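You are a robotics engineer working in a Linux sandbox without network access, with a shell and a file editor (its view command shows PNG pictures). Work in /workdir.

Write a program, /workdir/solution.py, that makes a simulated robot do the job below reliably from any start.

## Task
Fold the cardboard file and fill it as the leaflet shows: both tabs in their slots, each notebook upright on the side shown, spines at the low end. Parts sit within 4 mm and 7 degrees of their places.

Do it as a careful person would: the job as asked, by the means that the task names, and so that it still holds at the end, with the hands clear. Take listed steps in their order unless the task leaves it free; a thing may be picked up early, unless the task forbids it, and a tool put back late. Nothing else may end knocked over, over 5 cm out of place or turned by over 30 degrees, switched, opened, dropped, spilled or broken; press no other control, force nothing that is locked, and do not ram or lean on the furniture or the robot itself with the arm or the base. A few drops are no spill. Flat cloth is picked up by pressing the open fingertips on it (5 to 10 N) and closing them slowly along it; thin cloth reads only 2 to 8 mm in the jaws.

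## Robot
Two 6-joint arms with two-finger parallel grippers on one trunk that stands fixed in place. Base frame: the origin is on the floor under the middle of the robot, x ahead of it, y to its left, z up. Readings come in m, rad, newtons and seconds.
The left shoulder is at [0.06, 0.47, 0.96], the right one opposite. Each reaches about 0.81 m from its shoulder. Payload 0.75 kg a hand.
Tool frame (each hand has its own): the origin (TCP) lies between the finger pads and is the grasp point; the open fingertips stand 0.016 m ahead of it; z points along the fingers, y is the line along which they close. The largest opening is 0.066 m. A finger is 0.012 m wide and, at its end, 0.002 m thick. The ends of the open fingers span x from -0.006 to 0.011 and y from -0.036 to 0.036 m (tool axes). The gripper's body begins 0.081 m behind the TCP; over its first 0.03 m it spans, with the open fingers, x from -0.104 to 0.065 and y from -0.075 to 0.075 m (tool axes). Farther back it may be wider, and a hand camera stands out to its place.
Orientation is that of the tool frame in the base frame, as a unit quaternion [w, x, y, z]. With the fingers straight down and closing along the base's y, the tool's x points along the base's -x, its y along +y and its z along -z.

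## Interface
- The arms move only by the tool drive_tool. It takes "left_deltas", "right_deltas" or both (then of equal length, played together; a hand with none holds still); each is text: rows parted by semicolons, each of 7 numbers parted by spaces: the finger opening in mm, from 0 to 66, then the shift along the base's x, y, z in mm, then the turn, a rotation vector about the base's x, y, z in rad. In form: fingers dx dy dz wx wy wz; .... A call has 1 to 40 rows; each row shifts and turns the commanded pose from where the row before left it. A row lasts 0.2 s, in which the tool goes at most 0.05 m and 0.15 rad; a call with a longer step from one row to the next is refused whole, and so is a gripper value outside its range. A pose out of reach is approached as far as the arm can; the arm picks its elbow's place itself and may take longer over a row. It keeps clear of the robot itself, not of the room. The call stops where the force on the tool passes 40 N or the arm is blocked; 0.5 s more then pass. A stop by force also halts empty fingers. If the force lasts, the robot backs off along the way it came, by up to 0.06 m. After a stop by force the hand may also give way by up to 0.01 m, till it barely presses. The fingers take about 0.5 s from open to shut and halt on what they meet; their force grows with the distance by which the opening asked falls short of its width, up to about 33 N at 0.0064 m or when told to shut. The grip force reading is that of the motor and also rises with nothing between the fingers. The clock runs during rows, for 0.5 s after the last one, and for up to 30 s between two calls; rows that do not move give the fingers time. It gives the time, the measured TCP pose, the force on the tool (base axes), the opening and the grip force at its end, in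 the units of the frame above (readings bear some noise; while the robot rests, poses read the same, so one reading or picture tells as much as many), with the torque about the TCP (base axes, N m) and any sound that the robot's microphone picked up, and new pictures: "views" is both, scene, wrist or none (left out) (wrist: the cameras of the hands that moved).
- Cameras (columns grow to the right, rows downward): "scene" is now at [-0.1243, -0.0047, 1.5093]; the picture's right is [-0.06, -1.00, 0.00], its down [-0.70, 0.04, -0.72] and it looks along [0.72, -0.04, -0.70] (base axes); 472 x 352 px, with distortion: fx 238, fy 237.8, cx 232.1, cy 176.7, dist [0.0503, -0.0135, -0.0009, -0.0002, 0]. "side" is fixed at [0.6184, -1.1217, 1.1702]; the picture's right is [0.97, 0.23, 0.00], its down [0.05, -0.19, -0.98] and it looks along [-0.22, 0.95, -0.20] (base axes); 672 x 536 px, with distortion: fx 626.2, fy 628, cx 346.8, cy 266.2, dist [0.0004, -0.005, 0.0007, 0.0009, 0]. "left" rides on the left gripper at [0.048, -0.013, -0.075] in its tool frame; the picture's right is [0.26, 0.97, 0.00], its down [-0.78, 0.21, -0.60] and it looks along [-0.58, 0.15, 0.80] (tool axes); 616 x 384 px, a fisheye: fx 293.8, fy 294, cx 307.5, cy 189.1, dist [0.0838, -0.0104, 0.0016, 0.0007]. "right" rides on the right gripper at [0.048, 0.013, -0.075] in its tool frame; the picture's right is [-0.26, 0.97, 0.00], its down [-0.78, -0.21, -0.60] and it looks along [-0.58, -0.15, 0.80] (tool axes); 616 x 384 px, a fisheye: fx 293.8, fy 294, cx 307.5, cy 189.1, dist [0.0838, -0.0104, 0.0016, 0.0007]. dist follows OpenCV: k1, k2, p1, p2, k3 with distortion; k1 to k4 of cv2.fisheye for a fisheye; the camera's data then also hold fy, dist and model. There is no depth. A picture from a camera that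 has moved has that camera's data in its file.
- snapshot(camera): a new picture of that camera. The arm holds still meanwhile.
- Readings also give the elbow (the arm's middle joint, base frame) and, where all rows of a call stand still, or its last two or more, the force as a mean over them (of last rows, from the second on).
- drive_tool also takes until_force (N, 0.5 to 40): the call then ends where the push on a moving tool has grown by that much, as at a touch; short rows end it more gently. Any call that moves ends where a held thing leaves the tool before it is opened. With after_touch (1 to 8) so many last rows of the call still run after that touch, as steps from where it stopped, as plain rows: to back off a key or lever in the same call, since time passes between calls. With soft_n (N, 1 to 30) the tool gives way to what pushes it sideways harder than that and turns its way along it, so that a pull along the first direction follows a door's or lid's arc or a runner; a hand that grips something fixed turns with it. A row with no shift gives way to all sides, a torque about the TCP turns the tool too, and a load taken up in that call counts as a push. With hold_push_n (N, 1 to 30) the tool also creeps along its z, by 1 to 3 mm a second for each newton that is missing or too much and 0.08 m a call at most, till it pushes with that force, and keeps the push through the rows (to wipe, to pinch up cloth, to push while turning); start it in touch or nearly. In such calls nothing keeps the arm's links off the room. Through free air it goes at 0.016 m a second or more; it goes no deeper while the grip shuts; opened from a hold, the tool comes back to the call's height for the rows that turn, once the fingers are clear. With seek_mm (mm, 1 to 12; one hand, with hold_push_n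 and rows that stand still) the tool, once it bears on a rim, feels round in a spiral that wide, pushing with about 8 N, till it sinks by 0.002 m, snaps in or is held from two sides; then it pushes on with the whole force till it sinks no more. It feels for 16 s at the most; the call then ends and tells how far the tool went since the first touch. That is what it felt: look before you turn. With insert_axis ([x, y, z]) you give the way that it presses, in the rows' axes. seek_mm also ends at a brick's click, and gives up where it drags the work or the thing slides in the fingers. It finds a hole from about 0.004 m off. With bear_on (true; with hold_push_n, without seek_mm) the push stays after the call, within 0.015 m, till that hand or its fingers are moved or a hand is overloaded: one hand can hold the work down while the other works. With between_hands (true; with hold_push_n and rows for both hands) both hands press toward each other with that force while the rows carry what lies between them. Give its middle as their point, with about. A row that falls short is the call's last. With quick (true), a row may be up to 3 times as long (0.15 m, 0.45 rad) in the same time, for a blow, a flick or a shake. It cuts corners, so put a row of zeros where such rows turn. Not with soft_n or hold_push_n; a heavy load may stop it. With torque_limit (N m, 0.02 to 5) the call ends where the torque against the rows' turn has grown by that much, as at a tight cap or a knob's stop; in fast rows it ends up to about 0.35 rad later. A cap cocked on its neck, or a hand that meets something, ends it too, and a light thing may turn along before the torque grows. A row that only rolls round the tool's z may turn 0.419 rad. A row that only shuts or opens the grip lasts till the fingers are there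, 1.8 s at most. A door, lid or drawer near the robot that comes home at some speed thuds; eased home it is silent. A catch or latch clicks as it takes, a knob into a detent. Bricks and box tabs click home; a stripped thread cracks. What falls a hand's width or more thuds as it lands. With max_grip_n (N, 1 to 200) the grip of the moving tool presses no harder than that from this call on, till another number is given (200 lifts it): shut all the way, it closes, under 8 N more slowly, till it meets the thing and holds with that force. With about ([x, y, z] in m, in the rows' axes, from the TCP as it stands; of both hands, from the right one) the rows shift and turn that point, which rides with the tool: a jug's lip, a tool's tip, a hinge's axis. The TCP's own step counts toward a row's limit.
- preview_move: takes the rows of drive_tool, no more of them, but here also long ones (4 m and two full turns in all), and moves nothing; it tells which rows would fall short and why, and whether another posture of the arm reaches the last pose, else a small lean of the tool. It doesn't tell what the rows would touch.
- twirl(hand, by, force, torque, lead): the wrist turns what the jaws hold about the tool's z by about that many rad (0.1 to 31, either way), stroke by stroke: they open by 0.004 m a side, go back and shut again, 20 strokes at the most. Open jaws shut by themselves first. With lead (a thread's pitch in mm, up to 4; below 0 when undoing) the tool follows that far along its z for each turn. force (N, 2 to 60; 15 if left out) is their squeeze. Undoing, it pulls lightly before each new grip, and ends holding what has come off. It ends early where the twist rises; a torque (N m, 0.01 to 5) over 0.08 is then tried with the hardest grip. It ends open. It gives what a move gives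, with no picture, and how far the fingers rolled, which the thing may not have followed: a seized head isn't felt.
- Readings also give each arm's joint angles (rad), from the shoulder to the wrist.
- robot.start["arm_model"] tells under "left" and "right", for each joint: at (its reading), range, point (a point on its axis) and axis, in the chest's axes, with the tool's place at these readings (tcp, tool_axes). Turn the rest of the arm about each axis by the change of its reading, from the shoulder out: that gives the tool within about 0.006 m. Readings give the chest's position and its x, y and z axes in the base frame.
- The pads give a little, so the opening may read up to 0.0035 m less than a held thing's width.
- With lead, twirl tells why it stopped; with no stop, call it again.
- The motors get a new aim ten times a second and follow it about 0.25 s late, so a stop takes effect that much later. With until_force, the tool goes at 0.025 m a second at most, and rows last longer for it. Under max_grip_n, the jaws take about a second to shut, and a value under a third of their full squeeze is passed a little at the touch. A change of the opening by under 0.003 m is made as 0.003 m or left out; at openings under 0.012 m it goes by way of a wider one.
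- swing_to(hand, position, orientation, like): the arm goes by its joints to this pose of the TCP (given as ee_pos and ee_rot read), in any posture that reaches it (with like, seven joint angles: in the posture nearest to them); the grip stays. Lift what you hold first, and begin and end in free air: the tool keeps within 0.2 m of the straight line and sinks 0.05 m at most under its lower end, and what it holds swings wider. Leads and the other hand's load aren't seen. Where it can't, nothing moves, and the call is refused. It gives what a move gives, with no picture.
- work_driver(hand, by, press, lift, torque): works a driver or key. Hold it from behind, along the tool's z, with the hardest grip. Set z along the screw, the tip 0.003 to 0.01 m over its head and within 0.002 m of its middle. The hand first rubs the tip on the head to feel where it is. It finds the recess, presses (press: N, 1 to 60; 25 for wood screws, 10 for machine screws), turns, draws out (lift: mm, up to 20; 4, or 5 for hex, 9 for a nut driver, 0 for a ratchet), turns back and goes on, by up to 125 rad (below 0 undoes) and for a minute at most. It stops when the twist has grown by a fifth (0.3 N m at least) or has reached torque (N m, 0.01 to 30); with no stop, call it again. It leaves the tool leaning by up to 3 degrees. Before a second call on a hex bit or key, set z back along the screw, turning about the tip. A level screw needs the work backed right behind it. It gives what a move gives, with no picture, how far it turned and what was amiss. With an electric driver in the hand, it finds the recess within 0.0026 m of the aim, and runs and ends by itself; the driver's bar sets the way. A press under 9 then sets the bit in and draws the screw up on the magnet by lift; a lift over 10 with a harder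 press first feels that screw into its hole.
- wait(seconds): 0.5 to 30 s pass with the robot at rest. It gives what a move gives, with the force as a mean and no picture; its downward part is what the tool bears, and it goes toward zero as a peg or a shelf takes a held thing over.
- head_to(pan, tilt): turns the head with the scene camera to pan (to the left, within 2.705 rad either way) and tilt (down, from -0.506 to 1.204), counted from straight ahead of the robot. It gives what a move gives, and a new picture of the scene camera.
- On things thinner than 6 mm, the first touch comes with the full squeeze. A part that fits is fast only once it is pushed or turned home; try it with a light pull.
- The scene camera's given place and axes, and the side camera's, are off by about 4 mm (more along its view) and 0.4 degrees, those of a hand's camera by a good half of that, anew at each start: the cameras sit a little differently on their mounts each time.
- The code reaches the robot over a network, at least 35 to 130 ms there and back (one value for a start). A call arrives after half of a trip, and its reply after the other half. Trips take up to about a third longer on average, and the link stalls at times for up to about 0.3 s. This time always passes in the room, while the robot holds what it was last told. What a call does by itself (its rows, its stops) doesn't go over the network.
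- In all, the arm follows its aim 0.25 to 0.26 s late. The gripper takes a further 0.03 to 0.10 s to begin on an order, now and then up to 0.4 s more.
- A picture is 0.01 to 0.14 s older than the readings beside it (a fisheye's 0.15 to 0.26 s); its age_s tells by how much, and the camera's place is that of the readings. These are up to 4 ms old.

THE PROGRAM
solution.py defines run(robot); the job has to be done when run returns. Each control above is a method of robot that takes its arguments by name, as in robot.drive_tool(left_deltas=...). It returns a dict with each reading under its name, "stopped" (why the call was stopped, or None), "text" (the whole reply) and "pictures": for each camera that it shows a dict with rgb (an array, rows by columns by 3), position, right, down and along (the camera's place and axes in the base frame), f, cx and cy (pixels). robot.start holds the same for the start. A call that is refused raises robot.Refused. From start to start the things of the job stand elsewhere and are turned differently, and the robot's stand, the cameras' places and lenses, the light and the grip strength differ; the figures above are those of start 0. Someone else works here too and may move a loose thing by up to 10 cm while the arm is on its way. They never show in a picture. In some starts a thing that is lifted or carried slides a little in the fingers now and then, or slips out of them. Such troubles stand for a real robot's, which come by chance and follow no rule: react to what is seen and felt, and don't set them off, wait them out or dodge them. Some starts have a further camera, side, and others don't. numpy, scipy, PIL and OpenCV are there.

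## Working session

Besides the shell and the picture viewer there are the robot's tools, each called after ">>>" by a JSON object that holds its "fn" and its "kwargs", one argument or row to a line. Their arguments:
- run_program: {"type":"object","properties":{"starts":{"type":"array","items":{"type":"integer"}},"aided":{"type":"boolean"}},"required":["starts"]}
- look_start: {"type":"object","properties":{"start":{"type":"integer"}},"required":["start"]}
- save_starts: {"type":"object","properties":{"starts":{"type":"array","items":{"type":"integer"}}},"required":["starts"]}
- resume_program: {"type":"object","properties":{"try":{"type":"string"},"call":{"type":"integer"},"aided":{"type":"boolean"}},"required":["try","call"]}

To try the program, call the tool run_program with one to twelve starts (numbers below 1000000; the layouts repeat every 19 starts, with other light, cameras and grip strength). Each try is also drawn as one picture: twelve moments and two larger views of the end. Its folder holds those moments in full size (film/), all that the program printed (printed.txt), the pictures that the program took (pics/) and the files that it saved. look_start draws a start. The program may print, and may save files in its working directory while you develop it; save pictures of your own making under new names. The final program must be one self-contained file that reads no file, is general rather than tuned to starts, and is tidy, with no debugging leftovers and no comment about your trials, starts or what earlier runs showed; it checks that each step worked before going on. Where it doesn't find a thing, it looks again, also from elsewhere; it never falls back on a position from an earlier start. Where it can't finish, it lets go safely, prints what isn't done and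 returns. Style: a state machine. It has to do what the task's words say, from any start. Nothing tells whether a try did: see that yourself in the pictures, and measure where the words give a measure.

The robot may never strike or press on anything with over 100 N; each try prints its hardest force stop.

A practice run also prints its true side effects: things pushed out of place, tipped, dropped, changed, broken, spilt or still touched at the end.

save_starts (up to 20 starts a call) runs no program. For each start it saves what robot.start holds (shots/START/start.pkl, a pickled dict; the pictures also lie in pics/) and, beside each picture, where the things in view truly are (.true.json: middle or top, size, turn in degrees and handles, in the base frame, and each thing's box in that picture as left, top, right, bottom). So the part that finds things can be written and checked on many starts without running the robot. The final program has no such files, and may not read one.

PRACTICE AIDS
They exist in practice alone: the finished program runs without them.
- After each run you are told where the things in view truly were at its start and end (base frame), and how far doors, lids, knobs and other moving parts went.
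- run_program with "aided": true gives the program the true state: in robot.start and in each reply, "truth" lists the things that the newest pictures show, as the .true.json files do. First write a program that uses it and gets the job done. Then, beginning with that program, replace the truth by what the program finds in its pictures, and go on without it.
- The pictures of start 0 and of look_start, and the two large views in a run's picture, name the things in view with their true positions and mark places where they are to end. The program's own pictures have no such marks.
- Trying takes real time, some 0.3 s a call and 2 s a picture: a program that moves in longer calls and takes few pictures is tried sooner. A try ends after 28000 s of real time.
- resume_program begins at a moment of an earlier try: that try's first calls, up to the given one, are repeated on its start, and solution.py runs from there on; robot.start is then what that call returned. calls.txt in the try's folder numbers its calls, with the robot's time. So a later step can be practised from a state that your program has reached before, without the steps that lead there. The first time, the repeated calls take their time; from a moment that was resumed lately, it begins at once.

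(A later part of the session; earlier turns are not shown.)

```bash
cd /workdir; cat src/10_base.py src/40_view.py src/45_fit.py
```

```text
"""Fold the cardboard file and stand both notebooks in it, as the leaflet shows.

Lengths are in mm, joint angles in rad, the angles of the card in degrees.
"""
import re
from collections import Counter, namedtuple
from copy import copy
from functools import partial
from itertools import accumulate

import cv2
import numpy as np
from scipy.ndimage import binary_opening, gaussian_filter, label, map_coordinates
from scipy.sparse import csr_matrix
from scipy.sparse.csgraph import dijkstra
from scipy.spatial import KDTree
from scipy.spatial.transform import Rotation

TABLE = 740.0
X, Y, Z = np.eye(3)
HERE = np.eye(4)


class Trouble(Exception):
    """A step could not be done or did not work."""


class Lost(Trouble):
    """The file has to be searched for."""


# ---------------------------------------------------------------- geometry

def unit(v):
    v = np.asarray(v, float)
    return v / np.maximum(np.linalg.norm(v, axis=-1, keepdims=True), 1e-12)


def cs(degrees):
    return np.array([np.cos(np.radians(degrees)), np.sin(np.radians(degrees))])


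def rotation(vector):
    vector = np.asarray(vector, float)
    return Rotation.from_rotvec(vector.reshape(-1, 3)).as_matrix().reshape(*vector.shape, 3)


def turn_between(a, b):
    return Rotation.from_matrix(b[:3, :3] @ a[:3, :3].T).as_rotvec()


def pose(axes=np.eye(3), origin=(0, 0, 0)):
    axes, origin = np.asarray(axes, float), np.asarray(origin, float)
    out = np.zeros(np.broadcast_shapes(axes.shape[:-2], origin.shape[:-1]) + (4, 4))
    out[..., :3, :3], out[..., :3, 3], out[..., 3, 3] = axes, origin, 1
    return out


def shift(x=0.0, y=0.0, z=0.0):
    return pose(origin=(x, y, z))


def inverse(frame):
    return np.linalg.inv(frame)


def carry(frame, points):
    """Points (n, 3) or one point of a frame, or of many frames, in the parent's axes."""
    points = np.asarray(points, float)
    if points.ndim == 1:
        return frame[..., :3, :3] @ points + frame[..., :3, 3]
    return points @ np.swapaxes(frame[..., :3, :3], -1, -2) + frame[..., None, :3, 3]


def hinge(point, axis, degrees):
    axes = rotation(np.multiply.outer(np.radians(degrees), np.asarray(axis, float)))
    return pose(axes, point - axes @ np.asarray(point, float))


def twist(v):
    return pose(rotation(v[3:]), v[:3])


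def untwist(frame):
    return np.r_[frame[:3, 3], turn_between(HERE, frame)]


def on_table(spot):
    """The frame of a thing that stands at x, y and is turned by so many degrees."""
    spot = np.asarray(spot, float)
    origin = np.stack([spot[..., 0], spot[..., 1], spot[..., 0] * 0 + TABLE], -1)
    return pose(rotation(np.multiply.outer(np.radians(spot[..., 2]), Z)), origin)


def spot_of(frame):
    return np.stack([frame[..., 0, 3], frame[..., 1, 3], np.degrees(np.arctan2(frame[..., 1, 0], frame[..., 0, 0]))], -1)


def spot_way(start, goals):
    way = goals - start
    way[..., 2] = (way[..., 2] + 180) % 360 - 180
    return way


def spot_distance(start, goals):
    return np.linalg.norm(spot_way(start, goals) * (1, 1, 2), axis=-1)


def grid(*ranges):
    return np.stack(np.meshgrid(*ranges, indexing='ij'), -1).reshape(-1, len(ranges))


def blend(a, b, t):
    axes = rotation(np.multiply.outer(t, turn_between(a, b))) @ a[:3, :3]
    return pose(axes, a[:3, 3] + np.multiply.outer(t, b[:3, 3] - a[:3, 3]))


def fill_in(start, goals, step, angle):
    """The poses after start, through the goals, at most a step and an angle apart."""
    path = []
    for goal in goals:
        far = np.linalg.norm(goal[:3, 3] - start[:3, 3]) / step
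        n = max(1, int(np.ceil(max(far, np.linalg.norm(turn_between(start, goal)) / angle))))
        path.extend(blend(start, goal, np.arange(1, n + 1) / n))
        start = goal
    return path


def box_distance(points, frame, half):
    out = abs(frame[:3, :3].T @ points.reshape(-1, 3).T - (frame[:3, 3] @ frame[:3, :3])[:, None]) - half[:, None]
    return (np.sqrt((np.maximum(out, 0) ** 2).sum(0)) + np.minimum(out.max(0), 0)).reshape(points.shape[:-1])


# ---------------------------------------------------------------- pictures

OPEN_FINGERS = [np.array([(0, 108), (224, 88), (230, 130), (128, 384), (0, 384)]),
                np.array([(376, 165), (396, 136), (505, 208), (616, 242), (616, 384), (406, 384)])]


def camera_place(picture):
    axes = np.array([picture['right'], picture['down'], picture['along']]).T
    return pose(axes, 1000 * np.array(picture['position']))


def free_of_fingers(side):
    mask = np.ones((384, 616), np.uint8)
    cv2.fillPoly(mask, OPEN_FINGERS, 0)
    return mask if side == 'left' else mask[:, ::-1]


class View:
    """A picture as maps of brightness and colour, with the place of its camera."""

    def __init__(self, picture, place, usable=None):
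        self.lens, self.place, self.rgb = picture, place, picture['rgb']
        red, green, blue = np.moveaxis(np.log(self.rgb.astype(np.float32) + 10), 2, 0)
        self.light, self.blue = gaussian_filter((red + green + blue) / 3, 0.6), gaussian_filter(blue, 0.6)
        self.redness, self.yellowness = gaussian_filter(red - green, 0.8), gaussian_filter(green - blue, 0.8)
        self.warmth = 0.7 * self.redness + self.yellowness
        self.usable = np.ones(self.light.shape, np.uint8) if usable is None else usable
        self.card, self.boxes = np.ones_like(self.light), []

    def balance(self, middle):
        """Take the table round some point for grey. What is a little warmer, or too bright to tell, may be card."""
        pixels = self.project(np.insert(middle + grid(*[np.arange(-300, 301, 10)] * 2), 2, TABLE, 1))
        pixels = pixels[self.shows(pixels) & (abs(self.read(self.redness, pixels)) < 0.25)]
        if len(pixels) > 20:
            grey = pixels[np.argsort(self.read(self.warmth, pixels))[len(pixels) // 4:len(pixels) * 9 // 20]]
            for image in (self.redness, self.yellowness, self.warmth):
                image -= np.median(self.read(image, grey))
            self.card = np.clip((self.warmth - 0.02) / 0.05, self.rgb.max(2) > 247, 1) * (self.redness < 0.33)
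            self.warmth = np.minimum(self.warmth, 0.33)
        return self

    def but(self, **changes):
        other = copy(self)
        vars(other).update(changes)
        return other

    def seeing(self, image):
        """The same view for an outline inside which some map is higher than outside."""
        return self.but(light=np.zeros_like(image), warmth=image / 1.5, card=np.ones_like(image))

    def sees(self, points):
        """Whether points are hidden by none of this view's boxes."""
        seen = np.ones(len(points), bool)
        for frame, half in self.boxes:
            start, end = carry(inverse(frame), points), carry(inverse(frame), self.eye)
            t = (np.array([3 - half, half - 3])[:, None] - start) / (end - start + 1e-9)
            seen &= np.maximum(t.min(0).max(1), 0) > np.minimum(t.max(0).min(1), 1)
        return seen

    def trace(self, outline, *what):
        """An outline as it is from here, less what is hidden of it."""
        edge = outline(*what, self.eye)
        return edge.only(self.sees(edge.points))

    @property
    def eye(self):
        return self.place[:3, 3]

    def project(self, points):
        return self.pixels((points - self.eye) @ self.place[:3, :3])

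    def pixels(self, q):
        k, ahead = self.lens['dist'], np.maximum(q[..., 2], 1e-3)
        if self.lens['model'] == 'fisheye':
            r = np.maximum(np.hypot(q[..., 0], q[..., 1]), 1e-9)
            t = np.minimum(np.arctan2(r, q[..., 2]), 1.5)
            scale = t * np.polyval([k[3], k[2], k[1], k[0], 1], t * t) / r
            x, y = q[..., 0] * scale, q[..., 1] * scale
        else:
            a, b = np.clip(q[..., 0] / ahead, -2, 2), np.clip(q[..., 1] / ahead, -2, 2)
            r2 = a * a + b * b
            scale = np.polyval([k[4], k[1], k[0], 1], np.minimum(r2, 3))
            x = a * scale + 2 * k[2] * a * b + k[3] * (r2 + 2 * a * a)
            y = b * scale + k[2] * (r2 + 2 * b * b) + 2 * k[3] * a * b
        return np.stack([self.lens['f'] * x + self.lens['cx'], self.lens['fy'] * y + self.lens['cy']], -1)

    def shows(self, pixels):
        return self.read(self.usable, pixels, 0) > 0

    @staticmethod
    def read(image, pixels, order=1):
        return map_coordinates(image, [pixels[..., 1], pixels[..., 0]], order=order)

    def pixel_size(self, points):
        return np.linalg.norm(points - self.eye, axis=-1) / self.lens['f']

    def profiles(self, edge, offsets):
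        """The pixels on lines across the edge, at offsets of about so many pixels."""
        middle = self.project(edge.points)
        step = self.project(edge.points + edge.across * self.pixel_size(edge.points)[:, None]) - middle
        return middle[:, None] + offsets[..., None] * step[:, None]

    @staticmethod
    def strength(light, warmth, outer):
        """How much drops in light and warmth look like an edge of the card, from 0 to 1."""
        drop = np.where(outer, np.maximum(light + 1.5 * warmth, 0.5 * abs(light) + np.minimum(warmth, 0)), abs(light))
        return np.tanh(np.maximum(drop, 0) / 0.25)

    def evidence(self, edge, frames, width):
        """For each frame that may carry an outline, what speaks for each of its points within a width."""
        inside, outside = (self.project(carry(frames, edge.points + k * width * edge.across)) for k in (-1, 1))
        light, warmth = (self.read(image, inside) - self.read(image, outside) for image in (self.light, self.warmth))
        merit = (self.strength(light, warmth, edge.outer) + 0.2) * self.read(self.card, inside, 0) - 0.6
        return merit * np.where(edge.outer, 1, 0.5) * self.shows(inside) * self.shows(outside)

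    def find_edges(self, edge, reach, by_colour=False):
        """How many pixels farther out the picture has each edge point, and how strongly (nan if out of sight)."""
        offsets = np.arange(-reach - 1.25, reach + 1.26, 0.25)
        pixels = self.profiles(edge, offsets)
        rims = self.profiles(edge, offsets + (edge.rim / self.pixel_size(edge.points))[:, None])
        lines = self.read(self.light, pixels) * np.logical_not(by_colour), self.read(self.warmth, rims)
        strength = self.strength(*[line[:, :-10] - line[:, 10:] for line in lines], edge.outer[:, None])
        strength *= 0.2 + 0.8 * self.read(self.card, self.profiles(edge, offsets[5:-5] - 2.5), 0)
        best = (strength * (1 - 0.15 * (offsets[5:-5] / reach) ** 2)).argmax(1)
        peak = strength[np.arange(len(best)), best] * (best > 0) * (best < strength.shape[1] - 1)
        return offsets[5:-5][best], np.where(self.shows(pixels).all(1), peak, np.nan)

    def slopes(self, edge, frame):
        """How many pixels each edge point moves for a twist about a frame."""
        axes = frame[:3, :3]
        return np.hstack([edge.across @ axes, turning(edge, axes.T, frame[:3, 3])]) / self.pixel_size(edge.points)[:, None]


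def straight_edges(lines, frame, eye, spacing):
    """The contour of some lines in a frame; each is given by its ends and a direction that leads out."""
    points, across = [], []
    for a, b, out in lines:
        a, b = carry(frame, [a, b])
        normal = np.cross(b - a, unit((a + b) / 2 - eye))
        n, normal = max(3, int(np.linalg.norm(normal) / spacing)), unit(normal)
        points.extend(a + (np.arange(n)[:, None] + 1) / (n + 1) * (b - a))
        across.extend([normal * np.sign(normal @ frame[:3, :3] @ out)] * n)
    none = np.zeros(len(points), int)
    return Contour(np.array(points), np.array(across), none, none, none == 0, none == 1)


def search_spots(merit, middle, reach, turn):
    """Spots round a middle one, the best first; their merit is asked for in ever finer steps."""
    steps = (16, 8, 4, 2) if reach > 50 else (8, 4, 2)
    offsets, turns = np.arange(-reach, reach + 1, steps[0]), np.arange(-turn, turn + 1, steps[0] * 3 / 8)
    spots = middle + grid(offsets, offsets, turns)
    for step in steps:
        if step < steps[0]:
            spots = (spots[:200, None] + step / 2 * grid((-1, 1), (-1, 1), (-3 / 8, 3 / 8))).reshape(-1, 3)
        merits = [merit(some, step) for some in np.array_split(spots, 1 + len(spots) // 3000)]
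        spots = spots[np.argsort(-np.concatenate(merits))]
    return spots


def match_outline(views, outline, spot, reach, turn):
    """Where an outline fits, the best first; it is given for its thing at one spot, as a function of the eye."""
    def merit(spots, step):
        frames = on_table(spots) @ inverse(on_table(spot))
        return sum(view.evidence(edge.only(np.flatnonzero(edge.outer)[::sparse * step // 8 + 1]), frames,
                                 0.75 * step + 1.5).sum(1) for view, edge in zip(views, edges))

    edges = [view.trace(outline) for view in views]
    sparse = max(len(edge.points) for edge in edges) // 120
    return search_spots(merit, spot, reach, turn)


def robust_step(slopes, misses, spread, scale, away=0):
    """The change that best explains the misses, of figures that are so far away from what was expected."""
    step = np.zeros(len(spread))
    for _ in range(6):
        weighted = slopes.T / (1 + ((misses - slopes @ step) / scale) ** 2)
        step = np.linalg.solve(weighted @ slopes + np.diag(spread ** -2.0), weighted @ misses - away / spread ** 2)
    return step


def snap(views, outline, frame, spread, reaches=(8, 6, 4, 3, 3)):
    """Draw a rigid outline onto the edges in the pictures, by a twist about a frame.

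    Gives where that takes the frame, the slopes of the points that then fit, and their share of those in sight.
    """
    change = np.zeros(6)
    for reach in reaches:
        found = []
        for view in views:
            view = view.but(place=frame @ inverse(frame @ twist(change)) @ view.place)
            edge = view.trace(outline)
            found.append((view.slopes(edge, frame), *view.find_edges(edge, reach)))
        slopes, misses, peaks = map(np.concatenate, zip(*found))
        change += robust_step(slopes[peaks > 0.25], misses[peaks > 0.25], spread, max(0.5, reach / 6), change)
    good = (peaks > 0.25) & (abs(misses) < 1.3)
    return frame @ twist(change), slopes[good], good.sum() / max(np.isfinite(peaks).sum(), 30)


def freedom(mm, degrees):
    return np.r_[np.broadcast_to(mm, 3), np.radians(np.broadcast_to(degrees, 3))]



# -------------------------------------------------------- finding the file

def support(views, state):
    """For each panel, how many of its edge points the pictures should show, and how many of them they do."""
    counts = np.zeros((2, len(PANELS)))
    for view in views:
        edge = view.trace(contour, state)
        peaks = view.find_edges(edge, 2.5)[1]
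        weights = np.where(edge.outer, 1, 0.5) * np.isfinite(peaks)
        counts += [np.bincount(edge.panel, w, len(PANELS)) for w in (weights, weights * np.clip(np.nan_to_num(peaks) / 0.5, 0, 1))]
    return counts


def borne_out(views, state):
    shown, found = support(views, state).sum(1)
    return found / max(shown, 70 * len(views))


def likely_states(views, state, reach, turn):
    """The state with the file moved to the two different spots where its outline fits best."""
    spots = match_outline(views, partial(contour, state), state[:3], reach, turn)
    return [np.r_[spot, state[3:]] for spot in (spots[0], *spots[spot_distance(spots, spots[0]) > 20][:1])]


def bent(state, name, angle):
    """The state with one crease at an angle; the two at the top of a wall count as one."""
    if name[0] != 'top':
        return altered(state, {name: angle})
    top = min(0.9 * angle, 85)
    return altered(state, {name: top, ('inner', name[1]): angle - top})


def search_crease(views, state, name, likely):
    """Turn one crease to where the pictures bear its panels out best, with a liking for some angles."""
    panel, hanging = PANELS[name], MOVED_BY[:, SLOT[name] - 3]
    own = hanging if name[0] == 'top' else np.arange(len(PANELS)) == NUMBER[name]
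    fine, angles, merits = np.arange(-10, 10, 4 if name[0] == 'ear' else 1), [], []
    for angle in range(5, 180 if name[0] == 'top' else 90, 20):
        trial, merit = bent(state, name, angle), np.zeros((len(fine), len(PANELS)))
        parent = panel_frames(trial)[NUMBER[panel.parent]]
        turns = parent @ hinge(panel.point, panel.axis, fine) @ inverse(parent)
        for view in views:
            edge = view.trace(contour, trial)
            for part, frames in ((edge.only(hanging[edge.panel]), turns), (edge.only(~hanging[edge.panel]), HERE)):
                merit += view.evidence(part, frames, 3) @ np.eye(len(PANELS))[part.panel]
        angles.extend(angle + fine)
        merits.extend(merit[:, own | ~hanging].sum(1) + np.maximum(merit[:, hanging & ~own].sum(1), 0))
    strange = np.minimum(abs(np.subtract.outer(angles, likely)).min(1) / 20, 4 if name[0] == 'ear' else 2)
    return angles[np.argmax(merits - 6 * strange)]


def refine(views, state, spread, reaches=(6, 4, 3, 3)):
    """Draw the outline onto the edges in the pictures. Gives the state and how doubtful each figure of it stays."""
    start = state
    for reach in reaches:
        slopes, misses = [], []
        for view in views:
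            edge = view.trace(contour, state)
            miss, peaks = view.find_edges(edge, reach, edge.foot[:, None])
            weights = np.where(peaks > 0.25, np.where(edge.outer, 1, 0.6), 0)
            slopes.append(state_slopes(state, edge) * (weights / view.pixel_size(edge.points))[:, None])
            misses.append(miss * weights)
        slopes = np.vstack(slopes) / 2
        state = state + robust_step(slopes, np.concatenate(misses) / 2, spread, max(0.5, reach / 6), state - start)
    return state, np.sqrt(np.diag(np.linalg.inv(slopes.T @ slopes + np.diag(spread ** -2.0))))


LOOSE, RIGID = np.array([6, 6, 3] + [6] * 12), np.array([6, 6, 3] + [0.001] * 12)


def locked(state):
    """The state as latched walls allow it, and how free each of its figures is."""
    spread, squared = LOOSE.copy(), max(state[SLOT['side', s]] for s in (FIRST, SECOND)) > 80
    for e in (LOW, TALL):
        if latched(state, e):
            outer, ears = 90 if squared else 86, [('ear', s, e) for s in (FIRST, SECOND)]
            angles = {('outer', e): outer, ('top', e): 89, ('inner', e): 90, **dict.fromkeys(ears, outer - 0.5)}
            state, spread = altered(state, angles), altered(spread, dict.fromkeys(angles, 0.2 if squared else 1))
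    if latched(state, LOW) and latched(state, TALL):
        upright = {('side', s): 90.5 for s in (FIRST, SECOND) if state[SLOT['side', s]] > 88}
        state, spread = altered(state, upright), altered(spread, dict.fromkeys(upright, 0.2))
    return state, spread


def fit_file(views, guesses, reach, turn):
    """The state that the pictures show, how doubtful its figures are, and the share of its outline that they bear out."""
    def crease(state, name):
        return state[SLOT[name]] + (state[SLOT['inner', name[1]]] if name[0] == 'top' else 0)

    def merit(state):
        shown, found = support(views, state).sum(1)
        strange = sum(min(min(abs(crease(state, name) - crease(guess, name)) for guess in guesses) / 20, 3) for name in creases)
        return found - 0.7 * shown - 2 * strange

    fast = [e for e in (LOW, TALL) if all(latched(guess, e) for guess in guesses)]
    creases = [name for name in SLOT if name[0] == 'side' or (name[0] != 'inner' and name[-1] not in fast)]
    starts = [refine(views, start, LOOSE)[0] for guess in guesses for start in likely_states(views, guess, reach, turn)]
    state = max(starts, key=merit)
    for name in creases:
        likely = [crease(guess, name) for guess in guesses]
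        shown, found = support(views, state)[:, MOVED_BY[:, SLOT[name] - 3]].sum(1)
        if np.ptp(likely) > 4 or found < 0.85 * shown:
            angle = search_crease(views, state, name, likely)
            if abs(angle - crease(state, name)) > 3:
                state = max(state, refine(views, bent(state, name, angle), LOOSE, (4, 3))[0], key=merit)
    state, spread = locked(state)
    starts = state, likely_states(views, state, 8, 3)[0], np.r_[guesses[0][:3], state[3:]]
    fits = [refine(views, start, spread, (4, 3, 2)) for start in starts]
    state, doubt = max(fits, key=lambda fit: merit(fit[0]) - 2 * len(views) * min(spot_distance(fit[0][:3], guesses[0][:3]), 6))
    return state, doubt, borne_out(views, state)
```

```bash
cd /workdir; cat src/50_room.py src/55_arm.py src/70_plan.py
```

```text
# ------------------------------------------------------------ room to move

TIP = shift(3.2, 0, 16)
FLIP = pose(rotation(np.pi * Z))
TRUNK = {'platform': (shift(-100, 0, 700), np.array([275, 620, 130])), 'mast': (shift(-90, 0, 1200), np.array([100, 60, 400]))}
LEAFLET, LEAFLET_HALF = hinge((0, 0, 0), X, -28) @ shift(z=150), np.array([210, 8, 150])
RACK = np.array([164, 124, 70])
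# Balls round the gripper's body, its neck and its open fingers, from the fingertips: x, y, z and radius.
BODY = np.array([(-3, -55, -111, 26), (-3, 55, -111, 26), (-3, 0, -111, 26), (-83, 0, -116, 30), (45, 0, -94, 22),
                 (-3, 0, -156, 40), (-3, 0, -216, 45)], float)
GRIPPER = np.vstack([BODY, (0, 0, -61, 20)])
SHUT_HAND = np.vstack([GRIPPER, (0, 0, -10, 20)])
OPEN_HAND = np.vstack([GRIPPER, [(0, s * y, z, r) for s in (-1, 1) for y, z, r in ((35, -6, 8), (44, -45, 18))]])


def body_balls(tips):
    """The balls of the gripper's body at some poses, either way round."""
    centres = carry(np.array([tips, tips @ FLIP]), BODY[:, :3])
    return np.concatenate([centres, centres[..., :1] * 0 + BODY[:, 3:]], -1).reshape(-1, 4)


def ball_gaps(these, those):
    return np.linalg.norm(these[..., None, :3] - those[:, :3], axis=-1) - these[..., 3:] - those[:, 3]


class Room:
    """What stands round the file, and where the table ends."""

    def __init__(self):
        self.things = dict(TRUNK)
        self.table, self.rack, self.leaflet, self.books = None, None, None, {}
        self.file_states, self.reserved = [], []

    def put(self, book, frame):
        self.books[book.name], self.things[book.name] = frame, standing(frame, book.size)

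    def put_rack(self, spot, books):
        self.rack, self.things['rack'] = spot, standing(on_table(spot), RACK)
        for book in books:
            self.put(book, on_table(spot) @ book.slot)

    def put_leaflet(self, spot):
        self.leaflet, self.things['leaflet'] = spot, (on_table(spot) @ LEAFLET, LEAFLET_HALF)
        self.things.setdefault('wall', (on_table(spot) @ shift(y=250), np.array([500, 50, 900])))

    def in_rack(self, book):
        return self.books[book.name][2, 3] > TABLE + 7

    def without(self, *names):
        other = copy(self)
        other.things = {name: box for name, box in self.things.items() if name not in names}
        return other

    def hiding(self, book):
        """The boxes that may hide a notebook."""
        files = [(on_table(state[:3]) @ frame, half) for state in self.file_states for frame, half in FILE_BOXES]
        return [*self.without(book.name).things.values(), *files]

    def clearance(self, points):
        return np.min([box_distance(points, *box) for box in (*self.things.values(), *self.reserved)], 0)

    def distance(self, points):
        """As clearance, but also from the table and from the file in any state that it may be in."""
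        cards = [card_distance(state, points).min(-1) for state in self.file_states]
        return np.min([self.clearance(points), points[..., 2] - TABLE, *cards], 0)

    def overhang(self, shape, spots):
        """By how much a shape is too far out at these spots: its middle must be well on the table, its rim nearly so."""
        beyond = box_distance(carry(on_table(spots), np.vstack([np.zeros(3), shape[shape[:, 2] < 30]])), *self.table)
        return np.maximum(beyond[:, 0] + 55, beyond.max(1) - 20)

    def holds(self, shape, spots, gap=20):
        """Whether a shape fits at these spots: safely on the table, and clear of everything."""
        return (self.overhang(shape, spots) < 0) & (self.clearance(carry(on_table(spots), shape)).min(1) > gap)

    def leeway(self, shape, spots):
        """How near things the points of a shape come at these spots. Flat card passes under the platform."""
        points = carry(on_table(spots), shape)
        platform = np.where(shape[:, 2] < 12, np.inf, box_distance(points, *TRUNK['platform']))
        return np.minimum(self.without('platform').clearance(points), platform)

    def lets_through(self, shape, start, goal):
        """Whether a shape can be slid straight to a spot. A point that is near something at first has to move away."""
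        way = spot_way(start, goal)
        spots = start + way * np.linspace(0, 1, 3 + int(np.linalg.norm(way * (1, 1, 6)) / 20))[:, None]
        points, gaps, overhang = carry(on_table(spots), shape), self.leeway(shape, spots), self.overhang(shape, spots)
        needed = np.minimum(gaps[0] - 2 + 0.15 * np.linalg.norm(points - points[0], axis=-1), 15)
        return (gaps > needed).all() and overhang.max() < max(overhang[0], 0) + 10


class Reach:
    """An arm's kinematics with the errors of this robot: of its stand, its joints and its camera's mount."""

    SPREAD = np.array([10, 10, 5, 0.0055, 0.0055, 0.02] + [0.003] * 3 + [0.04] * 3 + [2.6] * 3 + [0.0026] * 3)

    def __init__(self, side, errors=np.zeros(18)):
        self.side, self.errors, self.offsets = side, errors, errors[6:12]
        self.stand = shift(*SHOULDER[side]) @ twist(errors[:6]) @ shift(*-SHOULDER[side])

    def tip(self, joints):
        return self.stand @ forward(self.side, joints + self.offsets) @ TIP

    def joints(self, tips):
        return solve(self.side, inverse(self.stand) @ tips @ inverse(TIP)) - self.offsets

    def gaps(self, tips, room):
        """How near the gripper and the forearm come to things and to the shoulder, and how near to the table."""
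        balls = carry(tips, SHUT_HAND[:, :3])
        floor = (balls[..., :-1, 2] - TABLE - GRIPPER[:, 3]).min(-1)
        shoulder = np.linalg.norm(balls[..., :2] - SHOULDER[self.side][:2], axis=-1) - 90
        shoulder += np.maximum(balls[..., 2] - 1000, 0)
        return (np.minimum(room.clearance(balls), shoulder) - SHUT_HAND[:, 3]).min(-1), floor

    def trunk_gaps(self, joints):
        """How near the open hand comes to the trunk as the robot itself reckons it, which keeps it away."""
        balls = carry(forward(self.side, joints) @ TIP, OPEN_HAND[:, :3])
        return np.min([box_distance(balls, *box) - OPEN_HAND[:, 3] for box in TRUNK.values()], (0, -1)) - 6

    def elbow_and_wrist(self, tips):
        """Where they are, from the shoulder."""
        wrist = carry(tips @ inverse(TIP), (0, 0, -HAND)) - SHOULDER[self.side]
        reach = np.hypot(wrist[..., :1], wrist[..., 1:2])
        lean = bend(reach, wrist[..., 2:])[0] + KINK
        return UPPER_ARM * np.concatenate([np.sin(lean) * wrist[..., :2] / reach, np.cos(lean)], -1), wrist

    def link_gaps(self, tips, points):
        """How near some points (..., k, 3) come to the middle lines of the arm's links."""
        elbow, wrist = self.elbow_and_wrist(tips)
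        links = [a + t * (b - a) for a, b in ((0, elbow), (elbow, wrist)) for t in np.linspace(0, 1, 7)]
        return np.min([np.linalg.norm(points - SHOULDER[self.side] - at[..., None, :], axis=-1).min(-1) for at in links], 0)

    def spare_torque(self, tips, load):
        """How many N m more the shoulder could raise, with a load in the fingers."""
        tips = inverse(self.stand) @ tips
        elbow, wrist = self.elbow_and_wrist(tips)
        moment = 8.4 * elbow + 9.5 * wrist + (3 + load) * (carry(tips, (0, 0, -16)) - SHOULDER[self.side])
        return 12.3 - (moment[..., :2] * unit(wrist[..., :2])).sum(-1) / 1000

    def margins(self, paths, room, straightest=0.25):
        """How easily paths (n, poses, 4, 4) are followed, by flip and wrist posture; in rad, 20 mm count 0.3."""
        out = []
        for tips in (paths, paths @ FLIP):
            q = self.joints(tips)
            margin = np.minimum(0.1 + np.minimum(q - LOWEST, HIGHEST - q).min(-1), abs(q[..., 4] + self.offsets[4]))
            margin = np.minimum(margin, q[..., 2] - KINK - straightest).min(-1)
            margin[abs(np.diff(q, axis=-2)).max((-1, -2), initial=0) > 1] = -1
            fair = margin.max(0) > 0
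            things, floor = self.gaps(tips[fair], room)
            margin[:, fair] = np.minimum(margin[:, fair], np.minimum(0.015 * things, 0.1 + 0.03 * floor).min(-1))
            near = np.flatnonzero(fair)[(things.min(-1) < 60) & (things.min(-1) > 0) & (tips[fair, :, 0, 3].min(-1) < 470)]
            if len(near):
                margin[:, near] = np.minimum(margin[:, near], 0.015 * self.trunk_gaps(q[:, near]).min(-1))
            out.append(margin)
        return np.array(out)


# ------------------------------------------------------------------ an arm

WIDE, FULL = 66, 200
# The joints are soft and stick. What each falls short of its aim, in rad:
SAG = np.array([0, 2.9, 2, 10, 8, 0]) * 1e-3        # per N m of the arm's weight
GIVE = np.array([2.3, 2.9, 2, 10, 8, 0]) * 1e-3     # per N m of a push
STICK = np.array([3, 8, 9.5, 5, 6.5, 4.5]) * 1e-3   # against the way it turns
BIND = np.array([0, 1.2, 0, 0, 0, 0]) * 1e-3        # the same, per N m
PARKED = np.array([0, *bend(300, 340), 0, np.pi - 0.4 - sum(bend(300, 340)), 0])


def raised(side, joints, height=1200):
    """The same posture with the wrist high above everything."""
    wrist = chain(side, joints)[2][3] - SHOULDER[side]
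    high = joints.copy()
    high[1:3] = bend(np.clip(np.hypot(*wrist[:2]), 250, 450), max(height - SHOULDER[side][2], min(wrist[2], 370)))
    pitch = joints[4] + np.cos(joints[3]) * (joints - high)[1:3].sum()
    high[4] = np.clip(pitch, LOWEST[4] + 0.15, HIGHEST[4] - 0.15)
    return high


class Arm:
    """Takes the fingertips to poses in the base frame, aiming ahead by what the joints fall short."""

    def __init__(self, robot, side, room):
        self.robot, self.side, self.room = robot, side, room
        self.reach, self.reply, self.partner = Reach(side), robot.start, None
        picture = robot.start['pictures'][side]
        self.mount = inverse(self.read_pose()) @ camera_place(picture)
        self.lens = View(picture, self.mount, free_of_fingers(side))
        self.opening, self.push, self.load, self.clicks = WIDE, np.zeros(3), 0, 0
        self.settle()

    def call(self, control, **arguments):
        self.reply = getattr(self.robot, control)(**arguments)
        self.clicks += len(re.findall(r'heard:.*click', self.reply['text']))

    def read(self, name):
        return self.reply[f'{self.side}_{name}']

    def read_pose(self):
        return pose(Rotation.from_quat(np.roll(self.read('ee_rot'), -1)).as_matrix(), 1000 * np.array(self.read('ee_pos')))

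    @property
    def joints(self):
        q = np.delete(self.read('joint angles'), 2)
        slopes, miss = jacobian(self.side, q), (self.read_pose() - forward(self.side, q))[:3, 3]
        return q + np.linalg.solve(slopes.T @ slopes + 2e4 * np.eye(6), slopes.T @ miss)

    @property
    def tip(self):
        return self.reach.tip(self.joints)

    @property
    def target(self):
        return self.reach.tip(self.goal)

    @property
    def width(self):
        return 1000 * self.read('opening')

    def camera(self, joints, errors=None):
        reach = self.reach if errors is None else Reach(self.side, errors)
        return reach.tip(joints) @ inverse(TIP) @ self.mount @ twist(reach.errors[12:])

    def boxes(self, tip):
        """Boxes round the fingers, the hand and the links, with the fingertips at some pose."""
        _, axes, points = chain(self.side, self.nearest(tip))
        boxes = [(tip @ shift(z=-48), np.array([18, 45, 50])), (tip @ shift(-22, 0, -165), np.array([92, 80, 72]))]
        for a, b in ((points[1], points[2]), (points[2], points[3])):
            boxes.append((hand((a + b) / 2, b - a, axes[1]), np.array([45, 45, np.linalg.norm(b - a) / 2 + 45])))
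        return boxes

    def nearest(self, tip):
        both = self.reach.joints(tip)
        return both[abs(both - self.goal).sum(1).argmin()]

    def settle(self):
        self.goal, self.way, self.bias = self.joints, np.zeros(6), np.zeros(6)
        self.aim = forward(self.side, self.lead())

    def relax(self):
        """Aim so that the hand neither pushes nor moves."""
        aim, self.load = self.aim, 0
        self.settle()
        self.aim = aim
        self.move(self.target)

    def lead(self):
        torque = jacobian(self.side, self.goal).T / 1000
        weight, push = weight_torque(self.side, self.goal) - self.load * torque @ Z, torque @ self.push
        pushed = 0.6 * np.clip(push / 3, -1, 1)
        way = pushed + (1 - abs(pushed)) * self.way
        return self.goal + self.bias - SAG * weight + GIVE * push + way * (STICK + BIND * abs(weight + push))

    def row(self, tip, opening):
        joints = self.nearest(tip)
        self.way = np.clip(self.way + (joints - self.goal) / 0.0015, -1, 1)
        self.goal, self.opening = joints, min(opening, WIDE)
        led = forward(self.side, self.lead())
        way, turn = led[:3, 3] - self.aim[:3, 3], turn_between(self.aim, led)
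        part = 1 / max(1, np.linalg.norm(way) / 49, np.linalg.norm(turn) / 0.148)
        self.aim = pose(rotation(part * turn) @ self.aim[:3, :3], self.aim[:3, 3] + part * way)
        return '%.1f %.3f %.3f %.3f %.6f %.6f %.6f' % (self.opening, *part * way, *part * turn)

    def drive(self, rows, **options):
        self.call('drive_tool', **{f'{self.side}_deltas': '; '.join(rows)}, **options)
        stopped, short = self.reply['stopped'], 'out of reach' in self.reply['text']
        arrived = not stopped and not (short and np.linalg.norm((self.tip - self.target)[:3, 3]) > 12)
        if stopped or short:
            self.settle()
        return arrived

    def move(self, *tips, opening=None, step=20, angle=0.1, **options):
        """Go through these poses; false if something is in the way."""
        plan, start = [], self.target
        for tip, width in zip(tips, np.broadcast_to(self.opening if opening is None else opening, len(tips))):
            plan += [(between, width) for between in fill_in(start, [tip], step, angle)]
            start = tip
        while plan:
            if self.drive([self.row(*part) for part in plan[:40]], **options):
                plan = plan[40:]
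            elif 'left the tool' in self.reply['text'] and not self.load:
                row = re.search(r'stopped in row (\d+)', self.reply['text'])
                plan = plan[int(row[1]) if row else 40:]
            else:
                return False
        return True

    def trim(self, before):
        """From now on aim off by what the joints fall short; those at rest since before may have to be turned back."""
        miss = self.goal - self.joints
        way = self.way * np.where(miss * np.sign(self.way) < -0.001, 0.4, 1) + miss / STICK
        self.way = np.where(abs(self.goal - before) < 0.003, np.clip(way, -1, 1), self.way)
        self.bias = np.clip(self.bias + miss * (abs(self.way) == 1), -0.02, 0.02)

    def grip(self, opening, force=None, **options):
        self.opening = min(opening, WIDE)
        self.drive([f'{self.opening:.1f} 0 0 0 0 0 0'], **options, **({'max_grip_n': force} if force else {}))

    def press(self, newtons):
        """Lean on what is under the fingertips."""
        tip, before = self.target, self.way
        torque = jacobian(self.side, self.goal).T @ (-newtons * Z) / 1000
        after = np.where(abs(GIVE * torque) > 0.001, np.sign(torque), before)
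        rows = []
        for t in (0.25, 0.5, 0.75, 1):
            self.push, self.way = -t * newtons * Z, before + t * (after - before)
            rows.append(self.row(tip, self.opening))
        self.drive(rows)

    def loosen(self):
        self.push = np.zeros(3)
        self.move(shift(z=5) @ self.target, opening=self.width + 8)

    def pause(self, seconds):
        self.call('wait', seconds=seconds)

    def swing(self, joints, halvings=3):
        start = self.joints
        self.goal, self.way, self.bias = joints, np.clip((joints - start) / 0.01, -1, 1), np.zeros(6)
        led = np.clip(self.lead(), LOWEST, HIGHEST)
        self.aim = forward(self.side, led)
        try:
            self.call('swing_to', hand=self.side, position=(self.aim[:3, 3] / 1000).tolist(), like=np.insert(led, 2, 0).tolist(),
                      orientation=np.roll(Rotation.from_matrix(self.aim[:3, :3]).as_quat(), 1).tolist())
        except self.robot.Refused as refusal:
            self.settle()
            if not halvings:
                raise Trouble(f'the {self.side} arm may not swing there: {refusal}') from refusal
            self.swing((start + joints) / 2, halvings - 1)
            self.swing(joints, halvings - 1)
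        if self.reply['stopped']:
            self.partner.reply = self.reply
            self.partner.settle()
            self.settle()
            if halvings:
                self.swing(start, 0)
            raise Trouble(f'the {self.side} arm was stopped on its way')

    def balls(self, postures):
        """Balls round the open hand and the forearm, for each of some postures."""
        tips = np.array([self.reach.tip(joints) for joints in postures])
        forearm = SHOULDER[self.side] + np.linspace(*self.reach.elbow_and_wrist(tips), 6, axis=1)
        centres = np.hstack([carry(tips, OPEN_HAND[:, :3]), forearm])
        return np.insert(centres, 3, np.r_[OPEN_HAND[:, 3], [45] * 6], 2)

    def gaps(self, stops):
        """How near the arm comes to anything as it swings through some postures, and its balls on the way."""
        balls = self.balls(np.vstack([np.linspace(a, b, 16) for a, b in zip(stops, stops[1:])]))
        other_arm = ball_gaps(balls, self.partner.balls([self.partner.goal])[0]).min(-1)
        return np.minimum(self.room.distance(balls[..., :3]) - balls[..., 3], other_arm).min(1), balls

    def slack(self, stops):
        """By how much the arm keeps farther from everything than it should, swinging on through these postures."""
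        gaps, balls = self.gaps([self.goal, *stops])
        near_ends = [gaps[i] - 3 + 0.15 * np.linalg.norm(balls - balls[i], axis=-1).max(1) for i in (0, -1)]
        return (gaps - np.minimum(np.minimum(*near_ends), 55)).min()

    def travel(self, joints):
        """Go to these joint angles by the shortest way that is clear."""
        rise, descend = raised(self.side, self.goal), raised(self.side, joints)
        both = self.reach.joints(shift(z=90) @ self.reach.tip(joints))
        over = np.clip(both[abs(both - joints).sum(1).argmin()], LOWEST + 0.05, HIGHEST - 0.05)
        routes = [[*leave, *arrive, joints] for leave in ([], [rise]) for arrive in ([], [over], [descend], [descend, over])]
        for stop in max([*routes, [PARKED, joints]], key=lambda stops: min(self.slack(stops), 0) - 0.5 * len(stops)):
            self.swing(stop)

    def park(self):
        for stop in (raised(self.side, self.goal, 1300), PARKED):
            if abs(stop - self.goal).max() > 0.05:
                self.swing(stop)

    def look(self):
        """A picture of the hand's camera; the fingers must be wide open."""
        self.grip(WIDE, views='wrist')
        return View(self.reply['pictures'][self.side], self.camera(self.joints), self.lens.usable)

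# ---------------------------------------------------------------- planning

SPOTS = grid(np.arange(260, 620, 20), np.arange(-140, 480, 20), np.arange(-180, 180, 10))
EASY, FAIR, BARELY = 0.22, 0.08, 0.02


class Planner:
    """Tells how easily a step is done with the file at some spot, and where to take the file if it is not."""

    def __init__(self, room, left, right):
        self.room, self.left, self.right = room, left, right

    def ways(self, fold, state):
        """The left arm works; where the file has to be held, the arms may also change parts."""
        scripts = fold.moves(state)
        return [(self.left, script) for script in scripts] + [(self.right, script) for script in scripts if script.holds]

    def script_ease(self, arm, script, shape, spots):
        ease = script.margins(arm, spots).max((0, 1))
        if len(script.carried) > 1:
            swept = carry(np.array(script.carried[1:]), shape).reshape(-1, 3)
            fair = np.flatnonzero(ease > 0)
            ease[fair[self.room.clearance(carry(on_table(spots[fair]), swept)).min(1) < 10]] = 0
        if script.holds:
            fair = ease > 0
            ease[fair] = np.minimum(ease[fair], script.hold_margins(arm, spots[fair]).max(0))
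        return ease

    def carry_margins(self, book, grip, routes):
        """How easily the right arm takes a notebook along some routes: by flip, wrist posture and route."""
        hold, room = book_hold(book, *grip), self.room.without(*[other.name for other in (*filed_before(book), book)])
        own = box_distance(carry(hold @ np.array([HERE, FLIP]), BODY[:, :3]), *standing(HERE, book.size)) - BODY[:, 3]
        tips = np.concatenate([routes[:, :1] @ hover(hold), routes @ hold], 1)
        strong = 0.5 * self.right.reach.spare_torque(tips[:, 4:], book.weight).min(1)
        margins = np.minimum(self.right.reach.margins(tips, room, straightest=0.05), strong)
        return np.minimum(margins, 0.35 + 0.03 * own.min(1)[:, None, None])

    def ways_to_load(self, book):
        """Each grip with each gate, and with the shortest way out that suits it."""
        outs = self.room.books[book.name] @ WAYS_OUT
        gaps = self.room.without('rack', *self.room.books).clearance(carry(outs[:, 2:4], outline_of(book.size))).min((1, 2))
        worth = np.array([self.carry_margins(book, grip, outs).max((0, 1)) for grip in book.grips])
        worth = np.minimum(worth, 0.3) - 0.02 * np.arange(len(outs)) - (gaps < min(12, gaps[0]))
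        return [(grip, gate, way) for grip, way in zip(book.grips, worth.argmax(1)) for gate in book.gates]

    def book_margins(self, book, way, spots):
        grip, gate, out = way
        files, frame = on_table(spots), self.room.books[book.name]
        if self.carry_margins(book, grip, frame @ WAYS_OUT[out, None]).max() < 0:
            return np.zeros((2, 2, len(spots)))
        routes = book_route(book, frame, files @ book.place, gate, out)
        outlines = carry(routes[:, :12], outline_of(book.size))
        clear = self.room.without(*[other.name for other in (*filed_before(book), book)]).clearance(outlines[:, 5:]).min((1, 2)) > 12
        for box in FILE_BOXES + [standing(other.place, other.size) for other in filed_before(book)]:
            gaps = box_distance(carry(inverse(files)[:, None], outlines), *box).min(-1)
            clear &= gaps[:, 2:].min(1) > np.clip(gaps[:, 0] - 2, 0, 12)
        return self.carry_margins(book, grip, routes) * clear

    def can_fetch(self, book, state, frame):
        """Whether a notebook could be brought to the file if it stood at some frame."""
        room = self.room.without(book.name)
        room.books = {**room.books}
        room.put(book, frame)
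        return Planner(room, self.left, self.right).ease(book, state, state[None, :3]).max() > FAIR

    def ease(self, step, state, spots):
        """The ease of each way to do a step, at each spot."""
        if isinstance(step, Book):
            return np.array([self.book_margins(step, way, spots).max((0, 1)) for way in self.ways_to_load(step)])
        shape = shape_of(state)
        return np.array([self.script_ease(*way, shape, spots) for way in self.ways(step, state)])

    def best_ease(self, step, state, spots):
        """The ease of the best way at each spot; the file stays at one spot for both notebooks."""
        ease = np.full(len(spots), 0.4)
        for part in BOOKS if isinstance(step, Book) else [step]:
            fair = ease > 0
            ways = self.ease(part, state, spots[fair])
            ease[fair] = np.minimum(ease[fair], (np.minimum(ways, 0.4) * (1 - 0.009 * np.arange(len(ways)))[:, None]).max(0))
        return ease

    def rank_spots(self, steps, state, spots):
        """A merit for each spot: it must suit the first step, and is the better the more of the next it suits."""
        merit, left = np.zeros(len(spots)), np.arange(len(spots))
        for i, step in enumerate(steps):
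            ease = self.best_ease(step, state, spots[left])
            merit[left] += np.where(ease > BARELY, 0.3 + ease + np.minimum(3 * ease, 0.3) + (ease > EASY), 0) * 0.35 ** i
            left = left[ease > BARELY]
            left = left[np.argsort(-merit[left])[:1500]]
            if not len(left):
                break
            if isinstance(step, Fold):
                state = altered(state, step.result)
        return merit

    def roads(self, state):
        """The file's spot and those that it can be slid to, the way's length to each, and the one before it on the way."""
        shape = shape_of(state)
        spots = SPOTS[self.room.overhang(shape, SPOTS) < 0]
        gaps = self.room.leeway(shape, spots).min(1)
        spots, gaps = np.vstack([state[:3], spots[gaps > 15]]), np.r_[15, gaps[gaps > 15]]
        a, b = KDTree((spots * (1, 1, 2) + 360) % (3000, 3000, 720), boxsize=(3000, 3000, 720)).query_pairs(35, output_type='ndarray').T
        first = [i for i in np.argsort(spot_distance(spots, state[:3]))[1:80] if self.room.lets_through(shape, state[:3], spots[i])]
        a, b = np.r_[a[a > 0], np.zeros(len(first), int)], np.r_[b[a > 0], first].astype(int)
        lengths = spot_distance(spots[a], spots[b]) * np.maximum(3 - np.minimum(gaps[a], gaps[b]) / 15, 1)
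        return spots, *dijkstra(csr_matrix((lengths, (a, b)), shape=(len(spots),) * 2), False, 0, True)

    def slide(self, state, road):
        """The arm and the script that take the file along a road of spots, straight if that is free; or None."""
        if self.room.lets_through(shape_of(state), road[0], road[-1]):
            road = road[0] + spot_way(road[0], road[-1]) * np.linspace(0, 1, 8)[:, None]
        scripts = ways_to_slide(state, inverse(on_table(road[0])) @ on_table(road))
        ways = ((arm, script) for arm in (self.left, self.right) for script in scripts)
        return next((way for way in ways if way[1].margins(way[0], road[:1]).max() > 0.17), None)

    def relocation(self, steps, state, shunned):
        """The best slide that makes the next steps easier, or else one that leads toward it; None to stay."""
        def road_to(i):
            return road_to(before[i]) + [i] if i else [0]

        spots, lengths, before = self.roads(state)
        fair = np.isfinite(lengths) & self.room.holds(shape_of(state), spots) | (lengths == 0)
        merit = np.zeros(len(spots))
        merit[fair] = self.rank_spots(steps, state, spots[fair])
        for spot in shunned:
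            merit[spot_distance(spots, spot) < 70] *= 0.3
        worth = merit - 2e-4 * lengths
        better = np.flatnonzero(worth > worth[0] + 0.04)
        better = better[np.argsort(-worth[better])]
        goals = [*better[:20], *better[20:620:6]]
        if self.best_ease(steps[0], state, spots[:1])[0] < FAIR:
            goals += [i for goal in better[:60:20] for i in road_to(goal)[-2:1:-1]]
        return next(filter(None, (self.slide(state, spots[road_to(i)]) for i in goals)), None)
```

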